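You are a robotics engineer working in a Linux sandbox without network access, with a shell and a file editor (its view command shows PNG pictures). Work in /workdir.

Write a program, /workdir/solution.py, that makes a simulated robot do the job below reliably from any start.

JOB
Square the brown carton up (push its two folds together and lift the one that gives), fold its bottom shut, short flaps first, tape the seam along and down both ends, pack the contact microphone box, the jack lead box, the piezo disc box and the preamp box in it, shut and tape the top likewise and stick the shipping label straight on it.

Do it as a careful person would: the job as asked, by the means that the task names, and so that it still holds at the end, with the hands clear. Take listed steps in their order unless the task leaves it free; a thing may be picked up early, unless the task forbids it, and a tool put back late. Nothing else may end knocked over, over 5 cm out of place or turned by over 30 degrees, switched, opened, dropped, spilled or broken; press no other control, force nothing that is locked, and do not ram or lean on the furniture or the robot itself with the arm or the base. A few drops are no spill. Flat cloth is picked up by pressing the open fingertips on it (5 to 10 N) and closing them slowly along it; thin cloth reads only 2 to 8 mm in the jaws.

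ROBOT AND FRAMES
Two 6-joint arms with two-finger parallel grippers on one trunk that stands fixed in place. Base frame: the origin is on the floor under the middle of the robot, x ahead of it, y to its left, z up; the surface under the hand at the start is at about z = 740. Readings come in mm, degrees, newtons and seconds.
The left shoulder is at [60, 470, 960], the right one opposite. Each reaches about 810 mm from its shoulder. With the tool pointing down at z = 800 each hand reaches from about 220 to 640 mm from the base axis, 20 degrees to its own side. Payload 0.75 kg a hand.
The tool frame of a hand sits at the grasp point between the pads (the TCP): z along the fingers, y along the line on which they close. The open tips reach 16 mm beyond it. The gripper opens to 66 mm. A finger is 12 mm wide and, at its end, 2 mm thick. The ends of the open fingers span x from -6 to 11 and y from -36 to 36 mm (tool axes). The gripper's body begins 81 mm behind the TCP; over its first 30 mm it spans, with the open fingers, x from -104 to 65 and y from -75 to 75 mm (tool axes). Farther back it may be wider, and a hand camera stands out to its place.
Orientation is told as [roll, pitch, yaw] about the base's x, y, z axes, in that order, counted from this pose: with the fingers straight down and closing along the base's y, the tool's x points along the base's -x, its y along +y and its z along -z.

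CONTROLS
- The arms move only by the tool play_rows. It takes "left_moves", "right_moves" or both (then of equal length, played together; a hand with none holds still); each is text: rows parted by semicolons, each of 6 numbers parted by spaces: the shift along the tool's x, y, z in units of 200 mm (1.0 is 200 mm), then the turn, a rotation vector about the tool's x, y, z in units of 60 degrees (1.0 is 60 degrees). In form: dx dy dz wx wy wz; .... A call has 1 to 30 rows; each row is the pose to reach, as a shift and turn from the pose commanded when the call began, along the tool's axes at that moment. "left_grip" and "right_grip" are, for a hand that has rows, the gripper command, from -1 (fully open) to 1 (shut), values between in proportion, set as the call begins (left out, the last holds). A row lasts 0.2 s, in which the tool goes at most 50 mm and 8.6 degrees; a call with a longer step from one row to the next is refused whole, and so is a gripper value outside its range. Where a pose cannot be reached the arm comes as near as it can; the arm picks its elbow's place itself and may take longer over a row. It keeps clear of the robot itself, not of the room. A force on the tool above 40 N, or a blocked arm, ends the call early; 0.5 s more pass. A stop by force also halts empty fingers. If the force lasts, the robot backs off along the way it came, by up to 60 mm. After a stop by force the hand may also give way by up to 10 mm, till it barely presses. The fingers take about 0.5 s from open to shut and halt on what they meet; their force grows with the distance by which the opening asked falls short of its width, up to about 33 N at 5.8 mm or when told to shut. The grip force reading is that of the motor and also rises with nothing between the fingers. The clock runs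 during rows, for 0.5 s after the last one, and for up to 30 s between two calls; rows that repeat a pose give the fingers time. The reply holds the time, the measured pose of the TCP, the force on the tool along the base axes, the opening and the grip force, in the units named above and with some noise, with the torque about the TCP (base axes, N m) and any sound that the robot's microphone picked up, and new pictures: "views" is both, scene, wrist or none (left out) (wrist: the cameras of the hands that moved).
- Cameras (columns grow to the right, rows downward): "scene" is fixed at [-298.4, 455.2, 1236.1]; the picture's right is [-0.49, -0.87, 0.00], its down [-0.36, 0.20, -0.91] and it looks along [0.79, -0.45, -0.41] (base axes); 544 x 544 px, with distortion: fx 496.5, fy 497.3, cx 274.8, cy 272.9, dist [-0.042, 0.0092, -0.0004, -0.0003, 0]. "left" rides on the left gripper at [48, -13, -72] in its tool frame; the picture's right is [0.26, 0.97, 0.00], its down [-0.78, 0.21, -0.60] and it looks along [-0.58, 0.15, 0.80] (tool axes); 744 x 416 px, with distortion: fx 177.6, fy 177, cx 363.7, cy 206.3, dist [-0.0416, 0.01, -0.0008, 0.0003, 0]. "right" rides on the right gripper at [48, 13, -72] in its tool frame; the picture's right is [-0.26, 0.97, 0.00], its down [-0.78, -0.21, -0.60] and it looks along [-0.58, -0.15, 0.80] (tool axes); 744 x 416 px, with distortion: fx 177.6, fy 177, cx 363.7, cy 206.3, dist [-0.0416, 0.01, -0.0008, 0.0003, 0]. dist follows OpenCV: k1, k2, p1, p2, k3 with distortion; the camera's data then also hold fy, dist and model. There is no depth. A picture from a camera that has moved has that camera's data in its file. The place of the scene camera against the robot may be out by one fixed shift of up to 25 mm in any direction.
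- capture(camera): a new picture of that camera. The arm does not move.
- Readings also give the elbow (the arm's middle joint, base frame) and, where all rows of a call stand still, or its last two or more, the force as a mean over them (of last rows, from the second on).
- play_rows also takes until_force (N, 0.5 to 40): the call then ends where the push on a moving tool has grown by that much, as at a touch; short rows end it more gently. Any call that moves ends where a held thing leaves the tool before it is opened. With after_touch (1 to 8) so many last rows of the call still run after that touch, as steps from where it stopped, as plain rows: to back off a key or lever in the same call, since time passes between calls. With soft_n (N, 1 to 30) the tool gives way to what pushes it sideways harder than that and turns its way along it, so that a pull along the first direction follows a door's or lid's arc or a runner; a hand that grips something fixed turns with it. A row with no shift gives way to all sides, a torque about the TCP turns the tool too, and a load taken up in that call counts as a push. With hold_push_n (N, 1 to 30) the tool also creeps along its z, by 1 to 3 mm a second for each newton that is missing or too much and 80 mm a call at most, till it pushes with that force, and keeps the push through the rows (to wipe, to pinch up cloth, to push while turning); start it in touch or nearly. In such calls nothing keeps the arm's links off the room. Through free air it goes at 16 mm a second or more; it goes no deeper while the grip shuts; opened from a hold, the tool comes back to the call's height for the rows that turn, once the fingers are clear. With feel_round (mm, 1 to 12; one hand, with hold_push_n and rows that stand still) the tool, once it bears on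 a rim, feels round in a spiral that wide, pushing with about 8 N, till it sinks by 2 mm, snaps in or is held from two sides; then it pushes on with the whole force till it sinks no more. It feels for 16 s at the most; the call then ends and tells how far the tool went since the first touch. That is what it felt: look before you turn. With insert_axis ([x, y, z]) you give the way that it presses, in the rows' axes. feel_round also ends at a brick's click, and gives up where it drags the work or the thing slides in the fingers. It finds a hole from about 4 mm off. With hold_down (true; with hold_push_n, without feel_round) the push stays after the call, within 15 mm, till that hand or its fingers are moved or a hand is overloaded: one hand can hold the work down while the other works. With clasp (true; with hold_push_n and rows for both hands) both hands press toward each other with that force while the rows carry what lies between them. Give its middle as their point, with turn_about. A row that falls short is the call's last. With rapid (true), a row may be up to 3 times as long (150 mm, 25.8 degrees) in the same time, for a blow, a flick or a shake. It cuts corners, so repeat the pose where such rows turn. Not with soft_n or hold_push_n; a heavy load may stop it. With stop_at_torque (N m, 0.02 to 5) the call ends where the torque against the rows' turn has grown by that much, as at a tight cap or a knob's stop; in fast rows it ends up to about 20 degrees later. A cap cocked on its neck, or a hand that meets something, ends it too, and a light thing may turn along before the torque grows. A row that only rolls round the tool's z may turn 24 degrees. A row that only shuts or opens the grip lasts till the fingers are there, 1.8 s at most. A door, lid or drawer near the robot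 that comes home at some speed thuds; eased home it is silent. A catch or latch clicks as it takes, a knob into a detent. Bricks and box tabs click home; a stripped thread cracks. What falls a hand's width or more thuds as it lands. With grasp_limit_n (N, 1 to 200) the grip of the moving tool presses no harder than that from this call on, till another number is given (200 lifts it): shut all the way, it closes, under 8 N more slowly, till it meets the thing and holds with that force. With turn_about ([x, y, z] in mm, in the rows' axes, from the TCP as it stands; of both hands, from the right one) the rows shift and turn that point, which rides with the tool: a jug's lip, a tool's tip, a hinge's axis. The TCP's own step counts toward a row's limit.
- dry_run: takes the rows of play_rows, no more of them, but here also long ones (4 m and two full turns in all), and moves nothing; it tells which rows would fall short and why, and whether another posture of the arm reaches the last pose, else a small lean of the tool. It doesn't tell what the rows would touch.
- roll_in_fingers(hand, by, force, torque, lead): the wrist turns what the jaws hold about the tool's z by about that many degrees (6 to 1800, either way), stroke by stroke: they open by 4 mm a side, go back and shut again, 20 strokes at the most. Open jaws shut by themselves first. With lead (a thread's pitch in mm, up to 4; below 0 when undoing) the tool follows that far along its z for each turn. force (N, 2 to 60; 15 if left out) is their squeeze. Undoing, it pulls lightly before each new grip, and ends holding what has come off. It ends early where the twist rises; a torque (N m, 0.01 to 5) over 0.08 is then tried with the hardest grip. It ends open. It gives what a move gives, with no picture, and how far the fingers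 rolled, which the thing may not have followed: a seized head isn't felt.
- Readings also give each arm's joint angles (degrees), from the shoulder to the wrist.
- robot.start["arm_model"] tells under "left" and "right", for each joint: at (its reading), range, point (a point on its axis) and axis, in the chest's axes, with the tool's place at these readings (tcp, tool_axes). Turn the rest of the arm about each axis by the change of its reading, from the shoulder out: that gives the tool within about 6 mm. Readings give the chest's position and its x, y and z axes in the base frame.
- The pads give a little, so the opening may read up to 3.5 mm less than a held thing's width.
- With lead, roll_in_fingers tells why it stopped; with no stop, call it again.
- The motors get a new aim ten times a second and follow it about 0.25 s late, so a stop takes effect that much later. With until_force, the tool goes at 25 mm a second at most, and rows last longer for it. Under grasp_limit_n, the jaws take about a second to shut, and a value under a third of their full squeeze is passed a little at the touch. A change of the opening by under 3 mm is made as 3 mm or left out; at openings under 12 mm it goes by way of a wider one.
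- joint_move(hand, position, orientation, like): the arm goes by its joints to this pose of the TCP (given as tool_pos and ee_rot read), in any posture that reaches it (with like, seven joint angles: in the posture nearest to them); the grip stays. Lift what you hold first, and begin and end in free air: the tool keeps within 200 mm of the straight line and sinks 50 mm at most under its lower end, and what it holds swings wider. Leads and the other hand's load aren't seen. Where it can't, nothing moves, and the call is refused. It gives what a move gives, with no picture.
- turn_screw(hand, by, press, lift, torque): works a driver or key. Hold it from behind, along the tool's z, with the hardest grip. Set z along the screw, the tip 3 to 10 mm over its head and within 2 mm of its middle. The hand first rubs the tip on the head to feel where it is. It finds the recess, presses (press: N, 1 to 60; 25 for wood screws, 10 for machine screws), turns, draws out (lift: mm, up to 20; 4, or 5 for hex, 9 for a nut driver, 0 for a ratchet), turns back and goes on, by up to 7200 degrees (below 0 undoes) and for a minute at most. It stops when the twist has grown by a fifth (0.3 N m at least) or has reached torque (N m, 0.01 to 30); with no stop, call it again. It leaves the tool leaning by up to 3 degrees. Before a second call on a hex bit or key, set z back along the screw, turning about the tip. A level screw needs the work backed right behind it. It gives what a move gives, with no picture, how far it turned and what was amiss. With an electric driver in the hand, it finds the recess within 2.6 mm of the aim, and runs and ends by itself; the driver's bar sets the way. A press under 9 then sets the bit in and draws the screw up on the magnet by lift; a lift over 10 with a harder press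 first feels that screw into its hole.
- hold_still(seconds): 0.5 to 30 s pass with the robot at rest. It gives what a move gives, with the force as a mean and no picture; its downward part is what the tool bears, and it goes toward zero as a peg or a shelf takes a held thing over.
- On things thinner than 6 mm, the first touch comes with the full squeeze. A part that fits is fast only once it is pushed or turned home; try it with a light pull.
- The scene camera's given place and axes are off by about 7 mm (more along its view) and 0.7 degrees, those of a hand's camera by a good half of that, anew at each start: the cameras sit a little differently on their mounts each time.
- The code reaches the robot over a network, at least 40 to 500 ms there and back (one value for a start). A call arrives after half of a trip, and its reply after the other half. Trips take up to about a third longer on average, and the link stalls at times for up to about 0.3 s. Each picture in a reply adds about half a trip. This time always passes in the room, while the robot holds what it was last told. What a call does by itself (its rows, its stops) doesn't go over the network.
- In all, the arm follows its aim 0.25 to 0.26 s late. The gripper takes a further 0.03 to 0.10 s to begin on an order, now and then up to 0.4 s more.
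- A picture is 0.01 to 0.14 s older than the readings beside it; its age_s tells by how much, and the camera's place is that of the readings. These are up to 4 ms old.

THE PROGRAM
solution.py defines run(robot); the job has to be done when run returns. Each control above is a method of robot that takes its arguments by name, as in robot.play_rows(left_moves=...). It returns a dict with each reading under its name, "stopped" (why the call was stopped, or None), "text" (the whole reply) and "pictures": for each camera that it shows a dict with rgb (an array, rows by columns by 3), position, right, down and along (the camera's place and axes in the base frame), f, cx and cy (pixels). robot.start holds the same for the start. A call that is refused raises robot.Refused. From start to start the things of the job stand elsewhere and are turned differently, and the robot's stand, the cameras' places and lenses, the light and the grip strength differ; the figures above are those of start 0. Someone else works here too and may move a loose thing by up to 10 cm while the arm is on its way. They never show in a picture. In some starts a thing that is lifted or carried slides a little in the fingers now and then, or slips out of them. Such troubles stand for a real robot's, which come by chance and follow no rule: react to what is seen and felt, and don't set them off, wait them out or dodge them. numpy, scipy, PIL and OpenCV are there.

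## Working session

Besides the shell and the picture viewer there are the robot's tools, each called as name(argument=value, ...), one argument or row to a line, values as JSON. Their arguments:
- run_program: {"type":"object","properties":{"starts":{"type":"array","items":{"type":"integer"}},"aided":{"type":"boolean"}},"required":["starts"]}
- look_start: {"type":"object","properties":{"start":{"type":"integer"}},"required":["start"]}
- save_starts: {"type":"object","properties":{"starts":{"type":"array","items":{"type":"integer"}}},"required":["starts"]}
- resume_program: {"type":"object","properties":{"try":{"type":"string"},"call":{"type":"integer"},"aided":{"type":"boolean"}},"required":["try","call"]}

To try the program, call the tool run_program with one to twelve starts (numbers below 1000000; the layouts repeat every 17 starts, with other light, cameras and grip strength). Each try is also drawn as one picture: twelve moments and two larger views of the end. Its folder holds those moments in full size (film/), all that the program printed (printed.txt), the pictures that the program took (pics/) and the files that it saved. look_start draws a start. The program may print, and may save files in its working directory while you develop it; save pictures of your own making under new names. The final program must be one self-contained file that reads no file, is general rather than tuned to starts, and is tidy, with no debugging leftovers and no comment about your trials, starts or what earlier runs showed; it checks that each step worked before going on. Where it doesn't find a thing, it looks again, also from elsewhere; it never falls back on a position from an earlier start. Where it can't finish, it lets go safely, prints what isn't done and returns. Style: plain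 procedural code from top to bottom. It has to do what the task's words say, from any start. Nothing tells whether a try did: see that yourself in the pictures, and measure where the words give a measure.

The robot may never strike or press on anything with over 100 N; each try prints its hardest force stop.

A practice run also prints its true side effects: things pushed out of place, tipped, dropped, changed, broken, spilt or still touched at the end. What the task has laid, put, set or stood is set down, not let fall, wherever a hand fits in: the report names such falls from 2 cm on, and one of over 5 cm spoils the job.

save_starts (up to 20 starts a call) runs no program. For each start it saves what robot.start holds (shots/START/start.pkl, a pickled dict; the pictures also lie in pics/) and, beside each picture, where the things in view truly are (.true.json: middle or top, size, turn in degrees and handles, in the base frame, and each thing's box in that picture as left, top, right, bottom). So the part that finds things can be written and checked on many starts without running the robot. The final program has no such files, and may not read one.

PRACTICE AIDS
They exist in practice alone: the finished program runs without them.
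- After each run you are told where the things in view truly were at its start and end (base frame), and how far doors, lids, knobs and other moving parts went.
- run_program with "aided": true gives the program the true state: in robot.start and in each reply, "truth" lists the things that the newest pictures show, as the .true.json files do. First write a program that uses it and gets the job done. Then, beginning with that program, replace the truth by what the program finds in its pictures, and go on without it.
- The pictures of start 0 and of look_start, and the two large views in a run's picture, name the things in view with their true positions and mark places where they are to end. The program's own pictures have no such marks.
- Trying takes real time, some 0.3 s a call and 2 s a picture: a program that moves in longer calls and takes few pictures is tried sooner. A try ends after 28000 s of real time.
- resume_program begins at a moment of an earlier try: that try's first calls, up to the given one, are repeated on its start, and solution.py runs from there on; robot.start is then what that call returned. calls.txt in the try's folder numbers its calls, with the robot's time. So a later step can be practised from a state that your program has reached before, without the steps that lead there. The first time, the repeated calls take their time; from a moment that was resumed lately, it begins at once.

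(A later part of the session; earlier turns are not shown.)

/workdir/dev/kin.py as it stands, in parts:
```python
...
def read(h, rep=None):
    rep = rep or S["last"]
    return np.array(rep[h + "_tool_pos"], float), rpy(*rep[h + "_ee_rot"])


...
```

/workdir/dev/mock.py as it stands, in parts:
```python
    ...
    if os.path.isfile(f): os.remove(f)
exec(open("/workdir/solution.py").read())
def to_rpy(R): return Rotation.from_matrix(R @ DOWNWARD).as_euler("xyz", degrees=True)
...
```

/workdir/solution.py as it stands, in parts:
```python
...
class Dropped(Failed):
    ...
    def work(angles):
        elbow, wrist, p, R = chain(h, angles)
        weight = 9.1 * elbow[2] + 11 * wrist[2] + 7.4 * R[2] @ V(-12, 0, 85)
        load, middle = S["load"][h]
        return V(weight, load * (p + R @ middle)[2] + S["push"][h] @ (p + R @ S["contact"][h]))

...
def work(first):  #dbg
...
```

```bash
cd /workdir; cat src/8tape.py src/90pack.py src/91label.py
```

```text
# ---------------------------------------------------------------- taping

GUN_IN_HAND = dict(x=5, y=1, z=3, phi=1.5, roll=1.5, pitch=4)
GUN_ON_SEAM = dict(x=1, z=1, pitch=3)
TAIL = 50


def on_handle(gun, along=4, up=0, lean=32, tilt=0):
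    """The tool's pose for a grip on the gun's handle, leaning along it and tilted across it."""
    p, R = pose_of(gun)
    return p + R @ V(along, 0, up - 7), R @ spin(tilt * EX) @ frame(V(sind(lean), 0, -cosd(lean)), np.sign(lean) * EX)


def drag_gun():
    """Drag the gun out of a tight spot by a part of its handle that lies free, to its first place or a roomy one next to that."""
    gun = WORLD["gun"]
    first = S["origin"]["gun"][1] if "gun" in S["origin"] else gun
    place = max((dict(first, y=first["y"] + shift) for shift in (0, 15, -15, 30, -30, 45, -45)),
                key=lambda place: min(finger_room(on_handle(place), 54, "gun"), 12))
    along = max(range(-96, 1, 12), key=lambda along: min(finger_room(on_handle(gun, along, 0, -5), 38, "gun"), 12) + along / 50)
    path = [on_handle(spot, along, up, -5) for spot, up in ((gun, 85), (gun, 30), (gun, 0), (place, 1), (place, 85))]
    log("  DRAG along %d" % along)  #dbg
    if not reach_for("gun", FLAT, {"right": path}, 38):
        return
    if go({"right": path[1]}, 12) and settle(["right"]) and go({"right": path[2]}, 6):
        grip(["right"], 0, 4)
        show("drag", ["right"])  #dbg
        if holds("right", 22) and go({"right": path[3]}, 5):
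            gun.update(place)
    grip(["right"], 38)
    withdraw(["right"], 85 * EZ)


def take_gun():
    """Grip the gun's handle next to the roll and lift it. Tells whether it sits well in the jaws.

    Its weight may turn it in the jaws till its tail rests on the hand.
    """
    gun = find("gun", FLAT, ["right"])
    if finger_room(on_handle(gun), 54, "gun") < 6:
        drag_gun()
        return False

    def poses(tilt, side):
        return [on_handle(gun, up=up, tilt=side * (tilt + up / 8)) for up in (70, 0, 150)]

    tilt, side = max(((tilt, side) for tilt in (0, 2, 4, 6, 8) for side in (-1, 1)),
                     key=lambda choice: min(slack("right", poses(*choice)), 11) - choice[0] / 4)
    near, grasp, above = poses(tilt, side)
    log("tilt %d %d slack %.0f" % (tilt, side, slack("right", poses(tilt, side))))  #dbg
    if not reach_for("gun", FLAT, {"right": [near, grasp, above]}, 54):
        return False
    if go({"right": grasp}, 14) and settle(["right"]):
        grip(["right"], 0, 4)
    show("gun", ["right"])  #dbg
    if not holds("right", 22):
        grip(["right"], 54)
        go({"right": near})
        return False
    hanging = frame(V(sind(41), 0, -cosd(41)), EX).T
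    take("right", "gun", (grasp, above), (hanging @ V(-1, 0, 8), hanging))
    go({"right": above}, 10)
    look_in_hand("right", "gun", GUN_IN_HAND, ("right", "scene"))
    if norm(S["grasp"]["right"][0] - hanging @ V(-1, 0, 8)) < 10:
        return True
    log("  SLID %s" % S["grasp"]["right"][0].round())  #dbg
    lay_back("right")
    return False


def tape_seam(press):
    """Roll the tape up the right end, along the seam and down the left end, and cut it there. The left hand holds the carton.

    Tells whether the tape was heard to run off in one piece.
    """
    top, u, v = carton_top()
    wall, lid, cant, rest = LONG / 2 + CARD + 12, CARD / 2 + 12, 0, opening("right")

    def poses(along, height, lean, forward=0, down=0):
        top, u, v = carton_top()
        R = frame(-v, -EZ * cosd(lean) - u * sind(lean)) @ about_y(cant)
        roller = top + along * u + height * EZ - 0.25 * min(forward, 0) * v
        return {"left": aim("left"), "right": bring("right", (roller - R @ ROLLER, R))}

    def choose_cant(keys):
        """Cant the roller as far as the arm's reach demands."""
        nonlocal cant
        for cant in range(0, 16, 2):
            plan = trace("right", paths_of(poses, keys)["right"])
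            if plan and min(q[2] for q in plan) > 34:
                return

    def pushes(along, height, lean, forward, down):
        return {"left": -(12 + press + min(abs(forward), 4) - down / 2) * EZ, "right": forward * u - down * EZ}

    def roll(keys, normal=None, n=5):
        for key in keys:
            glide(poses, [course[-1], key], n, pushes)
            course.append(key)
            true_roller("%4.0f %3.0f %3.0f" % key[:3], *carton_top()[:2])  #dbg
            if norm(lag("right")) > 40 or not -3 < opening("right") - rest < 4.5:
                raise Failed("the tape gun is held up")
            if normal is not None:
                correct("right", normal)
            if norm(lag("left")[:2]) > 4:
                correct("left", EZ)

    def pried():
        """By how much the push on the roller forces the jaws apart. The roller then trails the hand's reading."""
        return np.clip(opening("right") - rest, 0, 2)

    def reached():
        return touch_point("right") @ u - 8 * pried()

    course = [(-wall - 30, 25, -32, 0, 0)]
    outline = course + [(-wall - 22, -TAIL, -40), (-wall, lid, -20), (0, lid, -12), (wall, lid, 45), (wall, -TAIL, 57), (wall, -TAIL, 30)]
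    look_at_seam()
    for _ in range(2):
        choose_cant(outline)
        reach({"right": paths_of(poses, outline)["right"]})
        settle(["right"])
        if not look_in_hand("right", "gun", GUN_IN_HAND, ("right", "scene")):
            raise Failed("the tape gun is not to be seen in the hand")
        log("cant %d grasp %s %s" % (cant, S["grasp"]["right"][0].round(1), S["contact"]["right"].round(1)))  #dbg
        if angle_between(poses(*course[0])["right"][1], aim("right")[1]) < 4:
            break
    roll([(-wall - 22, -TAIL, -40, 0, 0)], ZERO, 9)
    look_at_seam()
    rest = opening("right")
    roll([(-wall - 10, -TAIL, -40, 0, 0)], ZERO, 3)
    S["heard"] = ""
    for force in press + np.arange(4):
        roll([(-wall, -TAIL, -40, force, 0)], u)
        if rips() or pried() > 0.5:
            break
    felt = reached()
    roll([(-wall, -32, -38, force, -2)], u)
    S["heard"] = ""
    roll([(-wall, -12, -30, force, -2), (-wall, -6, -26, 4, -2)], u)
    along, height = 4 - wall, lid - 5
    for step in range(18):
        last = reached()
        roll([(along, height, -21, 2, -1)], n=3 if step else 5)
        if reached() - felt > 18:
            break
        if pried() > 0.45 and height < lid + 10:
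            height += 3.5
        else:
            along, height = along + 3, min(height, lid) + (2 if reached() - last < 1.5 else 0.5)
    else:
        raise Failed("the tape gun does not get over the carton's edge")
    roll([(max(along + 4, -103), lid, -20, 1.5, 3)], n=3)
    roll([(-80, lid, -18, 1, press)], EZ)
    look_in_hand("right", "gun", GUN_ON_SEAM, ("right", "scene"))
    choose_cant(outline[3:])
    log("cant %d grasp %s %s" % (cant, S["grasp"]["right"][0].round(1), S["contact"]["right"].round(1)))  #dbg
    roll([(-55, lid, -16, 1, press + 1), (-30, lid, -15, 1, press + 1)], EZ)
    hold_from_behind(top, u, v)
    look_at_seam()
    roll([(5, lid, -12, 1, press + 1), (40, lid, -5, 1, press + 2), (70, lid, 12, 1, press + 1)], EZ, 7)
    look_at_seam()
    roll([(92, lid, 28, 0, press - 1)], EZ, 7)
    felt = touch_point("right")
    roll([(wall - 12, lid - 1, 40, 0, 3)], n=4)
    for more in range(0, 30, 3):
        roll([(wall - 3 + more, -3, 48, -1, 1)], n=3 if more else 5)
        if (felt - touch_point("right"))[2] > 13:
            break
    else:
        raise Failed("the tape gun does not get over the carton's edge")
    roll([(wall + 1, -8, 53, -3, 1)], n=4)
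    look_at_seam()
    choose_cant(outline[5:])
    whole, S["heard"] = rips() > 5 and "snap" not in S["heard"], ""
    force = press + 1.5
    for heights in ((-12, -22, -32, -41, -TAIL), (-32, -14, -23, -32, -41, -TAIL)):
        for height in heights:
            roll([(wall, height, 57, -force, 1)], u, 4)
            force += rips() < 1 + (height < -30) and force < press + 5
        if rips() > 1:
            break
    whole &= rips() > 1
    roll([(wall, -TAIL, 46, -press / 2, 0), (wall + 2, -TAIL, 36, -press / 2, 0)], u)
    roll([(wall + 30, -TAIL + 10, 32, 0, 0), (wall + 30, lid + 25, 15, 0, 0)], ZERO, 7)
    return whole


def rips():
    """How often the tape was heard to run off its roll; it does so about every 25 mm."""
    return S["heard"].count("rip")


def look_at_seam():
    locate("carton", [snap("scene")], SHUT, 0)


def hold_from_behind(top, u, v):
    """Move the left hand from the seam to the back flap, where it keeps the carton from sliding."""
    back = about_z(16) @ v
    side = tip(top + 15 * u + 55 * v + 4 * EZ, frame(-back * sind(56) - EZ * cosd(56), back))
    now = aim("left")
    S["push"]["left"] = ZERO
    go({"left": shifted(now, 20 * u + 25 * EZ)}, 8)
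    go({"left": shifted(now, 60 * u + 50 * v + 45 * EZ)}, 18)
    go({"left": shifted(side, 25 * EZ + 10 * v)}, 18)
    settle(["left"])
    hold_down(side, 14)
    show("behind", ["left"])  #dbg


def tail_shows(view, end):
    """Whether the tape runs down an end of the carton (1: left, -1: right): the wall's middle then differs in colour from its sides."""
    top, u, v = carton_top()
    across, down = np.meshgrid(np.arange(-44, 45, 2), np.arange(12, 32, 2))
    wall = top + end * (LONG / 2 + CARD) * u + across[..., None] * v - down[..., None] * EZ
    shades = np.log(sample(view["rgb"], project(view, wall)) + 1)
    tint = shades - shades[..., 1:2]
    contrast = norm(np.median(tint[np.abs(across) < 16], axis=0) - np.median(tint[np.abs(across) > 30], axis=0))
    log("  tails %d %.2f" % (end, contrast))  #dbg
    return contrast > 0.035


def tails_show():
    """Look at both ends of the carton, from a second side if need be. Tells whether the tape runs down both."""
    unseen = HANDS
    for standpoints in (dict(left=(200, 0, 40), right=(200, 75, 35)), dict(left=(200, 35, 52), right=(200, 40, 52))):
        top, u, v = carton_top()
        turn_to({h: (top + SIDE[h] * LONG / 2 * u - 40 * EZ, *standpoints[h]) for h in unseen[::-1]})
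        views = {h: snap(h) for h in HANDS}
        locate("carton", [*views.values(), snap("scene")], SHUT)
        unseen = [h for h in unseen if not tail_shows(views[h], SIDE[h])]
        ends_draw(views)  #dbg
        if not unseen:
            return True
    return False
# ---------------------------------------------------------------- turning over and packing

SLOTS = {"contact microphone box": (35, 0, -15, 16, 0), "jack lead box": (-35, 0, 15, 16, 0),
         "piezo disc box": (37, 90, 10, 12, 36), "preamp box": (-37, -90, -10, 12, 32)}
BOX_IN_HAND = dict(x=5, y=1, z=4, phi=2, roll=2, pitch=6)
FLOOR = TABLE + 7.5


def cradle(place, flip):
    """Cradle two opposite corners in the open jaws and carry the carton to (x, y, phi).

    With flip it is rolled half a turn about that diagonal on the way, onto its taped end.
    """
    c, corner = WORLD["carton"], V(LONG / 2 + CARD, SHORT / 2 + CARD)
    skew, z = bearing(corner), TABLE + (CARD + DEEP) / 2 if flip else c["z"]

    def poses(x, y, z, diagonal, roll, gap, force):
        T, pitch, hands = spin(roll * heading(diagonal)), 32 * cosd(roll) if flip else 55, {}
        for h in HANDS:
            out, up = SIDE[h] * T @ heading(diagonal + skew - 45), T @ EZ
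            edge = V(x, y, z) + (-28 if flip else 22) * up + SIDE[h] * norm(corner) * heading(diagonal)
            hands[h] = tip(edge + out * (gap - 33 + 6 * abs(sind(pitch))), frame(-out * cosd(pitch) - up * sind(pitch), up))
        return hands

    def pushes(*key):
        return {h: -SIDE[h] * key[-1] * heading(key[3]) for h in HANDS}

    def stations(pose, *keys):
        return [(*np.add(pose, (0, 0, up, 0, 0)), gap, force) for up, gap, force in keys]

    def span():  #dbg
        return norm(np.subtract(*[where(h)[0] for h in HANDS])) - norm(np.subtract(*[aim(h)[0] for h in HANDS]))  #dbg

    now, end = (c["x"], c["y"], c["z"], c["phi"] - skew, 0), (*place[:2], z, place[2] + (skew if flip else -skew), 180 * flip)
    clasp = stations(now, (60, 45, 0), (0, 45, 0), (0, 0, 0), (0, 0, 10))
    air = [(400, -15, 935, 100, angle, 0, 10) for angle in range(0, 181, 15)] if flip else stations(now, (18, 0, 10))
    down = stations(end, (18, 0, 10), (-5, 0, 10), (0, 0, 0), (16, 42, 0), (70, 46, 0))
    why(paths_of(poses, clasp + air + down), 66, "carton")  #dbg
    if not reach_for("carton", SHUT, paths_of(poses, clasp + air + down), 66):
        return
    glide(poses, clasp, 6, pushes)
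    show("clasp %.0f" % span())  #dbg
    glide(poses, clasp[-1:] + air[:1], 8, pushes)
    show("up %.0f" % span())  #dbg
    if flip:
        glide(poses, air, 2, pushes)
        show("rolled %.0f" % span())  #dbg
        c.update(z=z, **flaps("upper", 0, 0, 0, 0), **flaps("lower", 90, 90, 90, 90))
    glide(poses, air[-1:] + down[:1], 13, pushes)
    glide(poses, down, 5, pushes)
    c.update(zip(("x", "y", "phi"), place))


def spread_long_flaps(place):
    """Pinch the long flaps, turn the carton to (x, y, phi) by them, and bend them outward to make room for the hand."""
    c = WORLD["carton"]

    def poses(x, y, phi, lift, angle, radius, lean, along, width, *forces):
        hands = {}
        for h in HANDS:
            u, out = SIDE[h] * heading(phi), SIDE[h] * heading(phi - 90)
            hinge = V(x, y, c["z"] + DEEP / 2 + lift) + (SHORT + CARD) / 2 * out + along * u
            up, side = EZ * cosd(lean) + out * sind(lean), out * cosd(lean) - EZ * sind(lean)
            hands[h] = tip(on_flap(hinge, out, angle, radius, -min(width, 2)) + width / 2 * side, frame(-up * cosd(20) - u * sind(20), u))
        return hands

    def pushes(*key):
        return {h: SIDE[h] * key[-2] * heading(key[2] - 90) - key[-1] * EZ for h in HANDS}

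    now = (c["x"], c["y"], c["phi"])
    keys = [(*now, 0, 0, 105, 0, 45, 0, 0, 0), (*now, 0, 0, 50, 0, 45, 0, 0, 0), (*now, 6, 0, 50, 0, 45, 0, 0, 0), (*place, 6, 0, 50, 0, 45, 0, 0, 0)]
    keys += [(*place, *key) for key in (
        (-2, 0, 50, 0, 45, 0, 0, 0), (0, 9, 54, 0, 45, 30, 0, 0), (0, 9, 54, 0, 0, 30, 0, 0), (0, -14, 54, 10, 0, 30, 3, 0),
        (0, -38, 54, 24, 0, 30, 4, 2), (0, -60, 54, 28, 0, 30, 2, 4), (0, -85, 56, 25, 0, 30, 0, 5), (0, -105, 56, 15, 0, 30, -1, 5),
        (0, -60, 56, 15, 0, 30, 0, 0), (0, -25, 105, 15, 0, 30, 0, 0))]
    if not reach_for("carton", UPRIGHT, paths_of(poses, keys), 40):
        return
    glide(poses, keys[:2], 5)
    grip(HANDS, 0)
    show("pinch")  #dbg
    if min(map(opening, HANDS)) < 1:
        grip(HANDS, 40)
        withdraw(HANDS, 55 * EZ)
        return
    glide(poses, keys[1:3], 2)
    glide(poses, keys[2:4], 12)
    glide(poses, keys[3:5], 4)
    grip(HANDS, 30)
    glide(poses, keys[4:], 5, pushes)
    c.update(zip(("x", "y", "phi"), place), upper0=-50, upper2=-50)


def pitched(roll, pitch):
    """Tool axes that point down, leaning about the x axis by roll and toward it by pitch."""
    return spin(roll * EX) @ frame(V(-sind(pitch), 0, -cosd(pitch)), EX)


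def slot_pose(name):
    """The tool's pose that sets the held box down in its slot. The hand leans clear of the carton's wall."""
    (top, u, v), (across, turn, roll, pitch, under), (place, axes) = carton_top(), SLOTS[name], S["grasp"]["left"]
    R = about_z(bearing(u) + turn) @ pitched(roll, pitch)
    return level(top, FLOOR + under + np.abs(R @ axes)[2] @ BOXES[name] / 2) + across * v - R @ place, R


def box_grasp(name):
    """The tool's pose for the best grip across a box's width."""
    (p, R), height, choices = pose_of(WORLD[name]), BOXES[name][2], []
    for turn, roll, pitch in ((a, b, c) for a in (0, 180) for b in (0, -12, 12) for c in (6, 15, 24)):
        grasp = tip(p + R[:, 2] * (height / 2 - min(height - 9 - abs(roll) / 2, 22)), R @ about_z(turn) @ pitched(roll, pitch))
        path = [shifted(grasp, -70 * grasp[1][:, 2]), grasp, shifted(grasp, 80 * EZ)]
        q = posture("left", path)
        if q is not None:
            room = min(headroom({"left": path}, 66, name), finger_room(grasp, 66, name))
            choices.append((2 * min(room, 6) - abs(pitch - 15) / 3 - abs(roll) / 2 - abs(q[5]) / 30 + min(q[2] - 55, 0) / 2, grasp))
    if not choices:
        raise Failed("the %s is out of reach" % name)
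    log("  grasp score %.0f" % max(c[0] for c in choices))  #dbg
    return max(choices, key=lambda choice: choice[0])[1]


def pick_box(name):
    """Pick a box up with the left hand. Tells whether it is in the jaws."""
    h = "left"
    find(name, LOOSE, [h])
    for _ in range(3):
        grasp, (p, R) = box_grasp(name), pose_of(WORLD[name])
        held = R.T @ (grasp[0] - p), R.T @ grasp[1]
        reach({h: [shifted(grasp, -70 * grasp[1][:, 2]), grasp, shifted(grasp, 80 * EZ)]}, {h: 66})
        settle([h])
        if not locate(name, [snap(h), snap("scene")], LOOSE):
            return False
        if norm(middle_of(name) - p) < 10 and angle_between(pose_of(WORLD[name])[1], R) < 12:
            break
    p, R = pose_of(WORLD[name])
    grasp = p + R @ held[0], R @ held[1]
    go({h: shifted(grasp, -35 * grasp[1][:, 2])}, 14)
    settle([h])
    if go({h: grasp}, 7):
        grip([h], 0, 6, grasp_limit_n=14)
    show("held", [h])  #dbg
    if not holds(h, BOXES[name][1]):
        grip([h], 66)
    withdraw([h], 80 * EZ)
    if not holds(h, BOXES[name][1]):
        return False
    take(h, name, (grasp, aim(h)), (grasp[1].T @ (p - grasp[0]), grasp[1].T @ R))
    return True


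def put_box(name):
    """Set the held box down in its slot. Tells whether it was still in the jaws by then."""
    h, width, (across, turn) = "left", BOXES[name][1], SLOTS[name][:2]
    put, (top, u, v) = slot_pose(name), carton_top()
    above = level(top, 910) + 25 * u + across / 3 * v, put[1]
    reach({h: [above, put]})
    settle([h])
    look_in_hand(h, name, BOX_IN_HAND, [h, "right"])
    locate("carton", [snap(camera) for camera in ("right", "scene")], UPRIGHT)
    if holds(h, width):
        put = slot_pose(name)
        empty(h); why({h: [shifted(put, 50 * EZ), put]}, width + 7, *BOXES); carry(h, name, S["grasp"][h])  #dbg
        go({h: shifted(put, -42 * put[1][:, 2] * cosd(turn) + 25 * EZ * abs(sind(turn)))}, 16)
        settle([h])
        go({h: put}, 6)
        show("put", [h])  #dbg
    held = holds(h, width)
    release(h, FLOOR + SLOTS[name][4] + BOXES[name][2] / 2)
    grip([h], width + 7, grasp_limit_n=200)
    go({h: shifted(aim(h), -40 * put[1][:, 2])}, 10)
    go({h: above})
    locate(name, [snap(h), snap("right")], LOOSE, 0)
    return held


# ---------------------------------------------------------------- the label

LABEL_IN_HAND = dict(x=4, y=4, z=4, phi=5, roll=3, pitch=7)
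NIP, DROOP, ASIDE = 47, 37, -35


def nip(at, phi, turn, pitch=25):
    """The pose of jaws that lie one above the other at a point of the label, whose length runs along phi."""
    return tip(at, about_z(phi) @ about_y(pitch) @ about_z(turn) @ frame(EX, -EY))


def pick_label():
    """Pinch the edge of the label that overhangs its feeder and peel it off. Gives the fingers' turn from its length."""
    label = find("label", FLAT, ["right"])
    phi, edge = label["phi"], middle_of("label") - NIP * heading(label["phi"])

    def poses(turn, pitch, back, up):
        return {"right": nip(edge - back * heading(phi) + up * EZ, phi, turn, pitch)}

    def course(turn, pitch):
        return [(turn, pitch, *key) for key in ((20, 45), (20, 0), (0, -1), (8, 15), (15, 48))] + [(turn, 25, -35, 130)]

    def merit(keys):
        return min(headroom(paths_of(poses, keys), 26, "label"), 12) - abs(keys[0][0] + 10) / 6 - keys[0][1] / 3

    keys = max((course(turn, pitch) for turn in range(-40, 1, 10) for pitch in (25, 31, 37)), key=merit)
    turn = keys[0][0]
    log("turn %d %d" % keys[0][:2]); why(paths_of(poses, keys), 26, "label")  #dbg
    reach(paths_of(poses, keys), {"right": 26})
    for part in (keys[:2], keys[1:3]):
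        glide(poses, part, 5)
        settle(["right"])
    grip(["right"], 0, 4)
    show("nipped", ["right"]); true_label()  #dbg
    glide(poses, keys[2:], 7)
    (p, R), hanging = nip(ZERO, 0, turn), about_y(DROOP)
    take("right", "label", (poses(*keys[2])["right"], aim("right")), (R.T @ (NIP * hanging[:, 0] - p), R.T @ hanging))
    return turn


def show_label(turn):
    """Hang the label over the front flap and look at it. Tells whether it showed in the hand."""
    top, u, v = carton_top()
    reach({"right": [nip(top + ASIDE * v + along * u + height * EZ, bearing(u), turn) for along, height in ((-28, 85), (-48, 12))]})
    settle(["right"])
    for view in ((210, -14, 55), (260, 5, 60), (240, -30, 45)):
        turn_to({"left": (top + ASIDE * v + 40 * EZ, *view)})
        if look_in_hand("right", "label", LABEL_IN_HAND, ["left", "scene"]):
            return True
    return False


def lay_label():
    """Set the hanging label straight, and lower it from its far end on."""
    locate("carton", [snap("left"), snap("scene")], SHUT)
    (top, u, v), (p, R), (place, axes) = carton_top(), aim("right"), S["grasp"]["right"]
    R = about_z(wrap(bearing(u) + 90 - bearing(R @ axes[:, 1]))) @ R
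    start = tip(top + (ASIDE - (R @ (place - 16 * EZ)) @ v) * v - 28 * u + 2 * EZ, R)
    go({"right": shifted(start, 75 * EZ)}, 8)
    settle(["right"], 1)
    true_label()  #dbg
    for back, height in ((0, 58), (-16, 30), (-20, 10)):
        go({"right": shifted(start, back * u + height * EZ)}, 5)
        true_label()  #dbg
    WORLD["label"] = dict(zip("xyz", top + ASIDE * v + 2 * EZ), phi=bearing(u), roll=0, pitch=0)


def press_label():
    """Pin the label with the left hand, draw the right one out, and press the label down all along."""
    top, u, v = carton_top()

    def poses(along, height, force):
        return {"left": tip(top + along * u + ASIDE * v + height * EZ, frame(-EZ * cosd(40) - u * sind(40), u))}

    def dab(along):
        glide(poses, [(along, 16, 0), (along, 4, 0), (along, 4, 9), (along, 4, 9)], 3, lambda *key: {"left": -key[2] * EZ})

    empty("right")
    reach(paths_of(poses, [(25, 60, 0), (-48, 4, 0)]), {"left": 40})
    go(poses(20, 16, 0), 12)
    settle(["left"])
    dab(20)
    grip(["right"], 14)
    go({"right": shifted(aim("right"), -28 * u + 3 * EZ)}, 5)
    go({"right": shifted(aim("right"), -50 * u - 60 * v + 60 * EZ)}, 16)
    for last, along in zip((20, 50, 35, 5, -10, -24, -37), (50, 35, 5, -10, -24, -37, -50)):
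        glide(poses, [(last, 4, 9), (last, 4, 0), (last, 18, 0), (along, 16, 0)], 2, lambda *key: {"left": -key[2] * EZ})
        dab(along)
        true_label()  #dbg
    withdraw(["left"], 70 * EZ)
```

```bash
cd /workdir; cat src/92run.py; cat src/dbg.py; cat dev/fa.py; cat s.sh
```

```text
# ---------------------------------------------------------------- the job

def prepare():
    calibrate()
    survey()


def open_up():
    """Open the flat carton and stand it on its lower flaps."""
    c = WORLD["carton"]
    for force in (19, 19, 22, 22, 24, 24):
        if c["theta"] < 12:
            spread_tube(force)
            save_state("spread")  #dbg
        if find("carton", LYING)["theta"] >= 12:
            lying = dict(c)
            stand_up()
            if c["tilt"] and look_for("carton", UPRIGHT):
                return
            c.update(lying)
    raise Failed("the carton does not open")


def square_up():
    c, beyond = WORLD["carton"], 141
    for _ in range(5):
        twist_square(beyond)
        if abs(find("carton", UPRIGHT)["theta"] - 90) <= 6:
            return
        if c["theta"] > 70:
            beyond = min(beyond + 90 - c["theta"], 152)
    raise Failed("the carton does not stay square")


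def fold_short_flaps():
    gap = 19
    for _ in range(5):
        crease_short_flaps(PLACE, gap)
        c = find("carton", SHORT_FOLDED)
        least = min(c["upper1"], c["upper3"])
        if least > 91:
            return
        if least > 70:
            gap = max(gap - (97 - least) / 3.5, 12)
    raise Failed("the short flaps do not stay down")


def with_gun(press):
    """Fetch the gun, tape the seam and lay the gun back. Tells whether the tape ran off in one piece."""
    whole = False
    for _ in range(10):
        try:
            if not take_gun():
                continue
            save_state("gun")  #dbg
            if not whole:
                try:
                    whole = tape_seam(press)
                except Dropped:
                    raise
                except Failed as error:
                    print(error)
                    log("  FAILED %s" % error)  #dbg
                    withdraw(["right"], 80 * EZ)
            save_state("taped")  #dbg
            lay_back("right")
            return whole
        except Dropped:
            log("  DROPPED gun")  #dbg
            release("right")
            grip(["right"], 54)
    raise Failed("the tape gun does not stay in the hand")


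def is_shut():
    return min(WORLD["carton"]["upper0"], WORLD["carton"]["upper2"]) > 58


def in_place():
    """Whether the carton stands where the right arm can take the gun over it."""
    c = WORLD["carton"]
    return norm((c["x"] - PLACE[0], c["y"] - PLACE[1])) < 18 and -4 < c["phi"] - PLACE[2] < 8


def shut_and_tape():
    c = WORLD["carton"]
    for attempt, press in enumerate((7.5, 7.5, 8, 8.5, 8.5, 9, 9.5)):
        if not in_place() and min(c["upper0"], c["upper2"]) > -20:
            cradle((*PLACE[:2], PLACE[2] + 2), False)
            find("carton", UPRIGHT)
        whole = False
        if hold_long_flaps() if is_shut() else shut_long_flaps():
            save_state("shut")  #dbg
            whole = with_gun(press)
            withdraw(["left"], 80 * EZ)
        find("carton", LONG_FOLDED)
        if whole and max(c["upper0"], c["upper2"]) > 58 or attempt > 3 and is_shut():
            c.update(flaps("upper", 90, 92, 90, 92))
            if tails_show():
                return
    raise Failed("the seam is not taped")


def turn_upright():
    """Turn the carton onto its taped bottom and spread its long flaps."""
    c = WORLD["carton"]
    for _ in range(4):
        before = dict(c)
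        cradle((380, -12, 82), True)
        if c["lower1"] and look_for("carton", UPRIGHT):
            break
        c.update(before)
        find("carton", SHUT)
    else:
        raise Failed("the carton is not turned over")
    save_state("flipped")  #dbg
    for _ in range(4):
        spread_long_flaps(PLACE)
        find("carton", LONG_FOLDED)
        if max(c["upper0"], c["upper2"]) < -30:
            return
    raise Failed("the long flaps are in the way")


def pack():
    swing({"left": parked("left")})
    turn_to({"right": (middle_of("carton") + 40 * EZ, 330, 0, 45)})
    for name in BOXES:
        for _ in range(5):
            try:
                if pick_box(name) and put_box(name):
                    break
            except Dropped:
                log("  DROPPED %s" % name); show("", ["left"])  #dbg
                release("left")
                grip(["left"], 66)
        else:
            raise Failed("the %s is not packed" % name)
        save_state(name[:3])  #dbg
    find("carton", UPRIGHT)


def stick_label():
    find("carton", SHUT)
    swing({"left": parked("left")})
    for _ in range(3):
        on_feeder, turn = dict(WORLD["label"]), pick_label()
        if show_label(turn):
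            break
        WORLD["label"] = on_feeder
        if not look_for("label", FLAT, ["right"]):
            del WORLD["label"]
            show_label(turn)
            break
        empty("right")
    else:
        raise Failed("the label does not come off its feeder")
    save_state("label")  #dbg
    lay_label()
    press_label()
    label = find("label", FLAT)
    if abs(wrap(label["phi"] - WORLD["carton"]["phi"], 180)) > 5:
        raise Failed("the label is not straight")


def let_go():
    """Take the hands clear of the work, and lay back what they still hold."""
    withdraw(HANDS, 85 * EZ)
    for h in HANDS:
        if S["holding"][h]:
            lay_back(h)
    swing({h: parked(h) for h in HANDS})


JOB = (("finding the things", prepare), ("opening the carton", open_up), ("squaring it up", square_up),
       ("folding the bottom's short flaps", fold_short_flaps), ("shutting and taping the bottom", shut_and_tape),
       ("turning the carton over", turn_upright), ("packing the boxes", pack),
       ("folding the top's short flaps", fold_short_flaps), ("shutting and taping the top", shut_and_tape),
       ("sticking the label on", stick_label))


def run(robot):
    begin(robot)
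    work(0)  #dbg


def work(first):  #dbg
    for i, (what, step) in enumerate(JOB):
        if i < first: continue  #dbg
        save_state("s%d" % i)  #dbg
        try:
            step()
        except (Failed, S["robot"].Refused) as error:
            log("FAILED in %s: %s" % (what, error))  #dbg
            print("Stopped, because %s. Not done: %s." % (error, "; ".join(what for what, step in JOB[i:])))
            break
    else:
        print("The carton is packed, taped and labelled.")
    try:
        let_go()
    except (Failed, S["robot"].Refused) as error:
        print("The hands are not clear, because %s." % error)
# ---------------------------------------------------------------- dev only
import json, pickle, glob, os, time


def log(s):
    with open("log.txt", "a") as f:
        f.write(s + "\n" * bool(s))


def after_call(rows):
    rep = S["last"]
    S["news"] = S.get("news", "") + " ".join(l for l in rep["text"].splitlines() if l.startswith("heard"))
    extra = [l for l in rep["text"].split("\n") if not l.startswith(("time_s", "left_", "right_", "chest", "truth", "picture", "scene", "heard: rip", "heard: snap")) and "joints allow" not in l]
    extra = [l for l in extra if l and not l.startswith(("stops so far", "hardest press"))]
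    if extra:
        log("   !! %.1f " % rep["time_s"] + " / ".join(extra)[:130])


def show(tag="", hands=HANDS):
    r = S["last"]
    s = "%s t=%.1f" % (tag, r["time_s"])
    for h in hands:
        p = where(h)[0]
        s += " | %s %s off %s F %s w %.1f" % (h[0], np.round(p).astype(int).tolist(), np.round(p - aim(h)[0]).astype(int).tolist(), np.round(r[h + "_ft_force"]).astype(int).tolist(), r[h + "_grip_width"])
    log(s.replace(", ", ","))


def keep_shot(camera, r):
    S.setdefault("shots", []).append(dict(cam=camera, pic=r["pictures"][camera], motors={h: motors(h) for h in HANDS}, width={h: opening(h) for h in HANDS}, truth=r.get("truth"), t=S["last"]["time_s"], world={k: dict(v) for k, v in WORLD.items()}))


def overlay(view, names, zoom=1):
    im = np.clip(view["rgb"], 0, 255)
    im = np.where((view["free"] < 300)[..., None], 0.6 * im + V(60, 0, 60), im).astype(np.uint8)
    im = cv2.resize(im, None, fx=zoom, fy=zoom, interpolation=cv2.INTER_CUBIC)
    for name in names:
        ids, pixels, out, ends = contour(name, view)
        if len(ids):
            good = edges_near(name, view, pixels, out, 1, 2)[1].max(axis=1) > 0.15
            for p, e, g in zip(pixels, ends, good):
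                cv2.circle(im, tuple(int(round(v)) for v in ((p + 0.5) * zoom - 0.5) * 16), 14 + 6 * zoom, ((0, 255, 0) if g else (255, 0, 0)) if e else ((0, 255, 255) if g else (0, 0, 255)), -1, cv2.LINE_AA, 4)
    return im


def sheet(images, cols, path):
    h, w = max(i.shape[0] for i in images), max(i.shape[1] for i in images)
    M = np.zeros((h * -(-len(images) // cols), w * min(cols, len(images)), 3), np.uint8)
    for k, im in enumerate(images):
        M[h * (k // cols):h * (k // cols) + im.shape[0], w * (k % cols):w * (k % cols) + im.shape[1]] = im
    cv2.imwrite(path, M[..., ::-1])


TRUE_NAMES = {"gun": "red tape gun", "label": "shipping label"}


def true_carton(T):
    W = {k.replace("brown carton", "").strip(): v for k, v in T.items() if k.startswith("brown carton")}
    s = ""
    for a, b in (("", "back wall"), ("left wall", "right wall")):
        if a in W and b in W:
            s = "%s" % np.round((V(*W[a]["centre"]) + W[b]["centre"]) / 2).astype(int).tolist()
    if "" in W: s += " yaw %.0f tilt %.0f" % (W[""]["yaw"], W[""]["tilt"])
    if "left wall" in W and "right wall" in W: s += " phi %.0f" % bearing(V(*W["left wall"]["centre"]) - W["right wall"]["centre"])
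    th = [W[k]["now"] for k in ("left wall", "right wall") if k in W]
    s += " th %s" % ("%.0f" % th[0] if th else "?")
    for end in ("bottom", "top"):
        s += " %s " % end[0] + "/".join("%.0f" % W[k]["now"] if k in W else "?" for k in ("%s %s flap" % (side, end) for side in ("back", "left", "front", "right")))
    return s.replace(", ", ",")


def truth_now(n):
    return {t["name"]: t for shot in S.get("shots", [])[-n:] for t in shot["truth"] or []}


def report(name, views, share, tries):
    T, t = truth_now(len(views)), WORLD[name]
    s = "  see#%d %s %.2f%s [%.0f,%.0f,%.0f] phi %.0f" % (len(S["shots"]), name[:6], share, "*" * (tries > 1), t["x"], t["y"], t["z"], t["phi"])
    if name == "carton":
        s += " th %.0f " % t["theta"] + "/".join("%.0f" % t["upper%d" % i] for i in range(4)) + " || " + true_carton(T)
    elif TRUE_NAMES.get(name, name) in T:
        tr = T[TRUE_NAMES.get(name, name)]
        p, R = pose_of(t)
        s += " tilt %.0f || err %s yaw %.0f tilt %s" % (np.degrees(np.arccos(R[2, 2])), np.round(p + R @ V(45, 17.5, 0) * (name == "gun") - tr["centre"]).astype(int).tolist(), wrap(t["phi"] - tr["yaw"] - 90 * (name != "gun"), 180), tr["tilt"])
    log(s)
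    if name == "carton" or share < 0.7 or S.get("draw"):
        sheet([overlay(v, [name]) for v in views[-3:]], 3, "see_%03d_%s.jpg" % (len(S["shots"]), name[:3]))


def true_roller(tag, top, u, cam="scene"):
    r = S["robot"].capture(camera=cam); T = {t["name"]: t for t in r.get("truth") or []}
    p, R = where("right"); C = np.column_stack([u, np.cross(u, EZ), EZ])
    s = "  %s read %s F %s w %.1f" % (tag, (C.T @ (p + R @ S["contact"]["right"] - top)).round().astype(int).tolist(), (C.T @ S["last"]["right_ft_force"]).round().astype(int).tolist(), opening("right"))
    if "red tape gun" in T:
        g, hd = V(*T["red tape gun"]["centre"]), V(*T["red tape gun"]["handles"][0])
        a = unit(g - hd); z = R @ S["grasp"]["right"][1][:, 2]; z = unit(z - a * (z @ a)); x = spin(-9.94 * z) @ a
        s += " true %s lean %.0f tip %.0f" % ((C.T @ (g + 141.5 * x - 50.5 * np.cross(z, x) - top)).round().astype(int).tolist(), np.degrees(np.arctan2(-x @ u, -x[2])), np.degrees(np.arcsin(z[2])))
    for k, o in (("brown carton left wall", 106.75 * u), ("brown carton", -76.75 * C[:, 1])):
        if k in T: s += " c %s" % (C.T @ (T[k]["centre"] - o - top))[:2].round().astype(int).tolist(); break
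    s += " L%s" % (C.T @ lag("left")).round().astype(int).tolist()
    if S.get("joints"): s += " q%s e%s way%s" % (S["q"]["right"].round().astype(int).tolist(), (motors("right") + S["offset"]["right"] - S["q"]["right"]).round(1).tolist(), S["way"]["right"].round().astype(int).tolist())
    log(s.replace(", ", ",") + " " + S.pop("news", "").replace("heard: ", "").replace("rip, ", "r").replace("rip", "r"))


def save_state(tag):
    state = {k: v for k, v in S.items() if k not in ("robot", "shots", "last")}; state["saved"] = S["last"]["time_s"]
    while os.path.exists("state_%s.pkl" % tag): tag += "+"
    pickle.dump((state, WORLD), open("state_%s.pkl" % tag, "wb"))
    log("== %s t=%.1f" % (tag, S["last"]["time_s"]))


def load_state(robot, run, tag):
    state, world = pickle.load(open("/workdir/runs/%s/state_%s.pkl" % (run, tag), "rb"))
    S.update(state, robot=robot, last=robot.start, shots=[])
    assert abs(state.get("saved", robot.start["time_s"]) - robot.start["time_s"]) < 0.25, state["saved"]
    WORLD.update(world); S.setdefault("grasp", {}); WORLD["carton"].setdefault("sway", 0)
    if int(run[:3]) <= 60: S["props"][0] = (LEAFLET, S["props"][0][1] - 335 * EX, np.eye(3))
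    if int(run[:3]) <= 60: WORLD["gun"].update(zip("xy", pose_of(WORLD["gun"])[0] - pose_of(WORLD["gun"])[1] @ V(80.5, 24.8, 0)))


def dump_shots():
    shots = S.get("shots", [])
    for shot in shots:
        if shot["pic"] is not None and shot["pic"]["rgb"].ndim == 3:
            shot["pic"] = dict(shot["pic"], rgb=cv2.imencode(".png", shot["pic"]["rgb"])[1].ravel())
    pickle.dump(shots, open("shots.pkl", "wb"))


def guarded(job):
    import traceback
    try:
        job()
    except Exception:
        log(" | ".join(l.strip() for l in traceback.format_exc().splitlines()[-12:] if "~~" not in l and "^^" not in l and "File" not in l)[-400:])
    dump_shots()




def why(paths, width, *but):
    names = ["table", "slab", "baseL", "baseR"] + ["prop%d" % i for i in range(len(S["props"]))] + ["wall"]
    names += ["%s%d" % (n[:6], i) for n in WORLD if n not in but for i in range(len(parts_of(n, WORLD[n])))]
    solids, out = planes(FIXTURES + things_about(*but)), []
    for h, path in paths.items():
        plan = trace(h, path)
        if not plan:
            out.append("%s unreachable" % h); continue
        g, k, b = min((gaps(balls(h, q, width)[i:i + 1], solids).min(), k, i) for k, q in enumerate(plan) for i in range(2 * len(FINGER_BALLS), len(balls(h, q, width))))
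        ball = balls(h, plan[k], width)[b:b + 1]
        out.append("%s %.0f %s step %d/%d ball %d at %s" % (h[0], g, names[gaps(ball, solids).argmin()], k, len(plan), b - 2 * len(FINGER_BALLS), ball[0, :3].round().astype(int).tolist()))
    log("  room " + " | ".join(out))


def peek(tag, cams=("scene", "right")):
    views = [snap(c) for c in cams]
    show(tag); log("     " + true_carton(truth_now(len(cams))))
    S.setdefault("peeks", []).append(np.hstack([cv2.resize(np.clip(v["rgb"], 0, 255).astype(np.uint8)[(slice(150, 400), slice(100, 400)) if v["camera"] == "scene" else (slice(0, 416), slice(122, 622))], (360, 300)) for v in views]))
    cv2.putText(S["peeks"][-1], tag, (3, 14), 0, 0.5, (255, 255, 0), 1)
    sheet(S["peeks"][-12:], 4 // len(cams), "peek.jpg")


def ends_peek():
    top, u, v = carton_top()
    turn_to({"right": (top - 108 * u - 40 * EZ, 200, 75, 35), "left": (top + 108 * u - 40 * EZ, 200, 0, 40)})
    ends_draw({h: snap(h) for h in HANDS})


def ends_draw(views):
    top, u, v = carton_top()
    ims = []
    for h, s in (("right", -1), ("left", 1)):
        view = views[h]
        a, z = np.meshgrid(np.arange(-90, 90, 0.5), np.arange(10, -110, -0.5))
        ims.append(np.clip(sample(view["rgb"], project(view, top + s * 108.5 * u + a[..., None] * v * -s + z[..., None] * EZ)) * 1.3, 0, 255).astype(np.uint8))
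        a, b = np.meshgrid(np.arange(-125, 125, 0.7), np.arange(84, -84, -0.7))
        ims.append(np.clip(sample(view["rgb"], project(view, top + 2 * EZ - a[..., None] * u + b[..., None] * v)), 0, 255).astype(np.uint8))
    S.setdefault("ends", []).extend(ims)
    sheet(S["ends"], 4, "ends.jpg")


def true_label():
    T = {t["name"]: t for c in ("scene", "left") for t in S["robot"].capture(camera=c).get("truth") or []}
    if "shipping label" in T and "brown carton left wall" in T:
        t = T["shipping label"]; top, u, v = carton_top()
        u = heading(wrap(T["brown carton"]["yaw"] - bearing(u), 180) + bearing(u)) if "brown carton" in T else u
        d = V(*t["centre"]) - T["brown carton left wall"]["centre"] + 106.75 * u
        log("   label along %.0f across %.0f yaw %.0f tilt %s z %s" % (d @ u, d @ np.cross(u, EZ), wrap(t["yaw"] + 90 - bearing(u), 180), t["tilt"], t["foot_top_z"]))


def load_any(robot):
    best = None
    S["last"] = robot.start
    for f in sorted(glob.glob("/workdir/runs/*/state_*.pkl"))[::-1]:
        if int(f.split("/")[3][:3]) < 75: continue
        state, world = pickle.load(open(f, "rb"))
        d = abs(state["saved"] - robot.start["time_s"]) + sum(np.abs(state["q"][h] - state["offset"][h] - motors(h)).sum() for h in HANDS) / 100
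        if best is None or d < best[0] - 1e-9: best = (d, f, state, world)
    S.update(best[2], robot=robot, last=robot.start, shots=[]); WORLD.update(best[3])
    upgrade(WORLD["carton"]); S.setdefault("blind", [])
    if "origin" not in best[2]: S["origin"], S["holding"] = {}, {h: None for h in HANDS}
    S["origin"] = {k: v for k, v in S["origin"].items() if isinstance(v[0][0], tuple)}
    S["origin"] = {k: (v[0], v[1] if isinstance(v[1], dict) or np.ndim(v[1]) else V(*v[0][0][0][:2] - V(4, 0), v[1])) for k, v in S["origin"].items()}
    S["origin"] = {k: (v[0], v[1] if isinstance(v[1], dict) else dict(zip("xyz", v[1]), phi=bearing(v[0][0][1][:, 0]), roll=0, pitch=0)) for k, v in S["origin"].items()}
    log("loaded %s %.2f" % (best[1][14:], best[0]))
    return best[1].split("state_")[1][:-4]


def upgrade(c):
    if "lower" in c: c.update(flaps("lower", *(c["lower"] + c.get("sway", 0) * V(1, 0, -1, 0)))); del c["lower"]
    return c
_run = run
def run(robot):
    guarded(lambda: _run(robot))
#!/bin/bash
# one-line digest of each log of a run
cd /workdir
for d in runs/$1*; do r=$(basename $d); echo -n "$r: "; ./l.sh $r | grep -E "^==|tails|FAILED|DROPPED|MOVED|unseen|!!|Error" | grep -v "held thing left the tool; the commanded" | sed -E -e 's/^== ([^ ]*) t=[0-9.]* call ([0-9]*)/\1:\2/; s/^ +//' | cut -c1-110 | tr '\n' ' ' | cut -c1-${2:-700}; echo; done
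```

```bash
cd /workdir; cat > dev/final.py <<'EOF'
"""Build the final solution.py from src/, without the debugging lines."""
import glob, re, ast, builtins
text = "\n\n".join(open(f).read().strip("\n") + "\n" for f in sorted(glob.glob("/workdir/src/[1-9]*.py")))
text = text.replace("    work(0)  #dbg\n\n\ndef work(first):  #dbg\n", "")
text = "".join(l for l in text.splitlines(True) if not l.rstrip().endswith("#dbg"))
text = re.sub(r"\n{4,}", "\n\n\n", text)
text = re.sub(r"\n\n\n+(?= )", "\n\n", text)
open("/workdir/solution.py", "w").write(text)
tree = ast.parse(text)
loads = [n.id for n in ast.walk(tree) if isinstance(n, ast.Name) and isinstance(n.ctx, ast.Load)]
stores = {n.id for n in ast.walk(tree) if isinstance(n, ast.Name) and isinstance(n.ctx, ast.Store)}
stores |= {n.name for n in ast.walk(tree) if isinstance(n, (ast.FunctionDef, ast.ClassDef, ast.ExceptHandler)) and n.name}
args = {n.arg for n in ast.walk(tree) if isinstance(n, ast.arg)}
imports = {a.asname or a.name for n in ast.walk(tree) if isinstance(n, (ast.Import, ast.ImportFrom)) for a in n.names}
print("undefined:", sorted(set(loads) - stores - args - imports - set(dir(builtins))))
print("unused:", sorted((stores | imports) - set(loads)))
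for f in ast.walk(tree):
    if isinstance(f, ast.FunctionDef):
        l = {n.id for n in ast.walk(f) if isinstance(n, ast.Name) and isinstance(n.ctx, ast.Load)}
        s = {n.id for n in ast.walk(f) if isinstance(n, ast.Name) and isinstance(n.ctx, ast.Store)} | {n.name for n in ast.walk(f) if isinstance(n, ast.FunctionDef) and n is not f}
        if s - l: print(" ", f.name, sorted(s - l))
print(len(text.splitlines()), "lines,", len(text), "chars, longest", max(map(len, text.splitlines())))
EOF
python3 dev/final.py; python3 -m pyflakes solution.py 2>&1 | head; grep -n "dbg\|truth\|open(" solution.py; ls runs/105_start40 | head -30; ls runs/105_start40/pics | head; ls runs/105_start40/pics | wc -l; head -5 runs/105_start40/calls.txt
```

```text
undefined: []
unused: ['_', 'fit', 'run']
  settle ['_']
  contour ['p']
  middle_of ['R', 'shape']
  locate ['fit']
  fit_scene ['phi']
  hold_long_flaps ['v']
  catch_up ['_']
  tape_seam ['_']
  tails_show ['v']
  pick_box ['_']
  lay_label ['p']
  square_up ['_']
  fold_short_flaps ['_']
  with_gun ['_']
  turn_upright ['_']
  pack ['_']
  stick_label ['_']
  choose_cant ['cant']
2023 lines, 87286 chars, longest 150
python3.13: No module named pyflakes
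calls.txt
ends.jpg
film
film.png
log.txt
pics
printed.txt
see_031_car.jpg
see_034_car.jpg
see_036_car.jpg
see_039_car.jpg
see_042_car.jpg
see_045_car.jpg
see_048_car.jpg
see_051_car.jpg
see_054_car.jpg
see_056_car.jpg
see_063_car.jpg
see_066_car.jpg
see_068_gun.jpg
see_069_car.jpg
see_070_car.jpg
see_071_car.jpg
see_074_car.jpg
see_077_car.jpg
see_080_car.jpg
see_083_car.jpg
see_086_car.jpg
see_089_car.jpg
see_095_con.jpg
000_left.json
000_left.png
000_right.json
000_right.png
000_scene.json
000_scene.png
006_scene.json
006_scene.png
008_left.json
008_left.png
544
1 0.9 s joint_move
2 1.8 s joint_move
3 6.3 s play_rows
4 10.9 s play_rows
5 11.0 s capture
```

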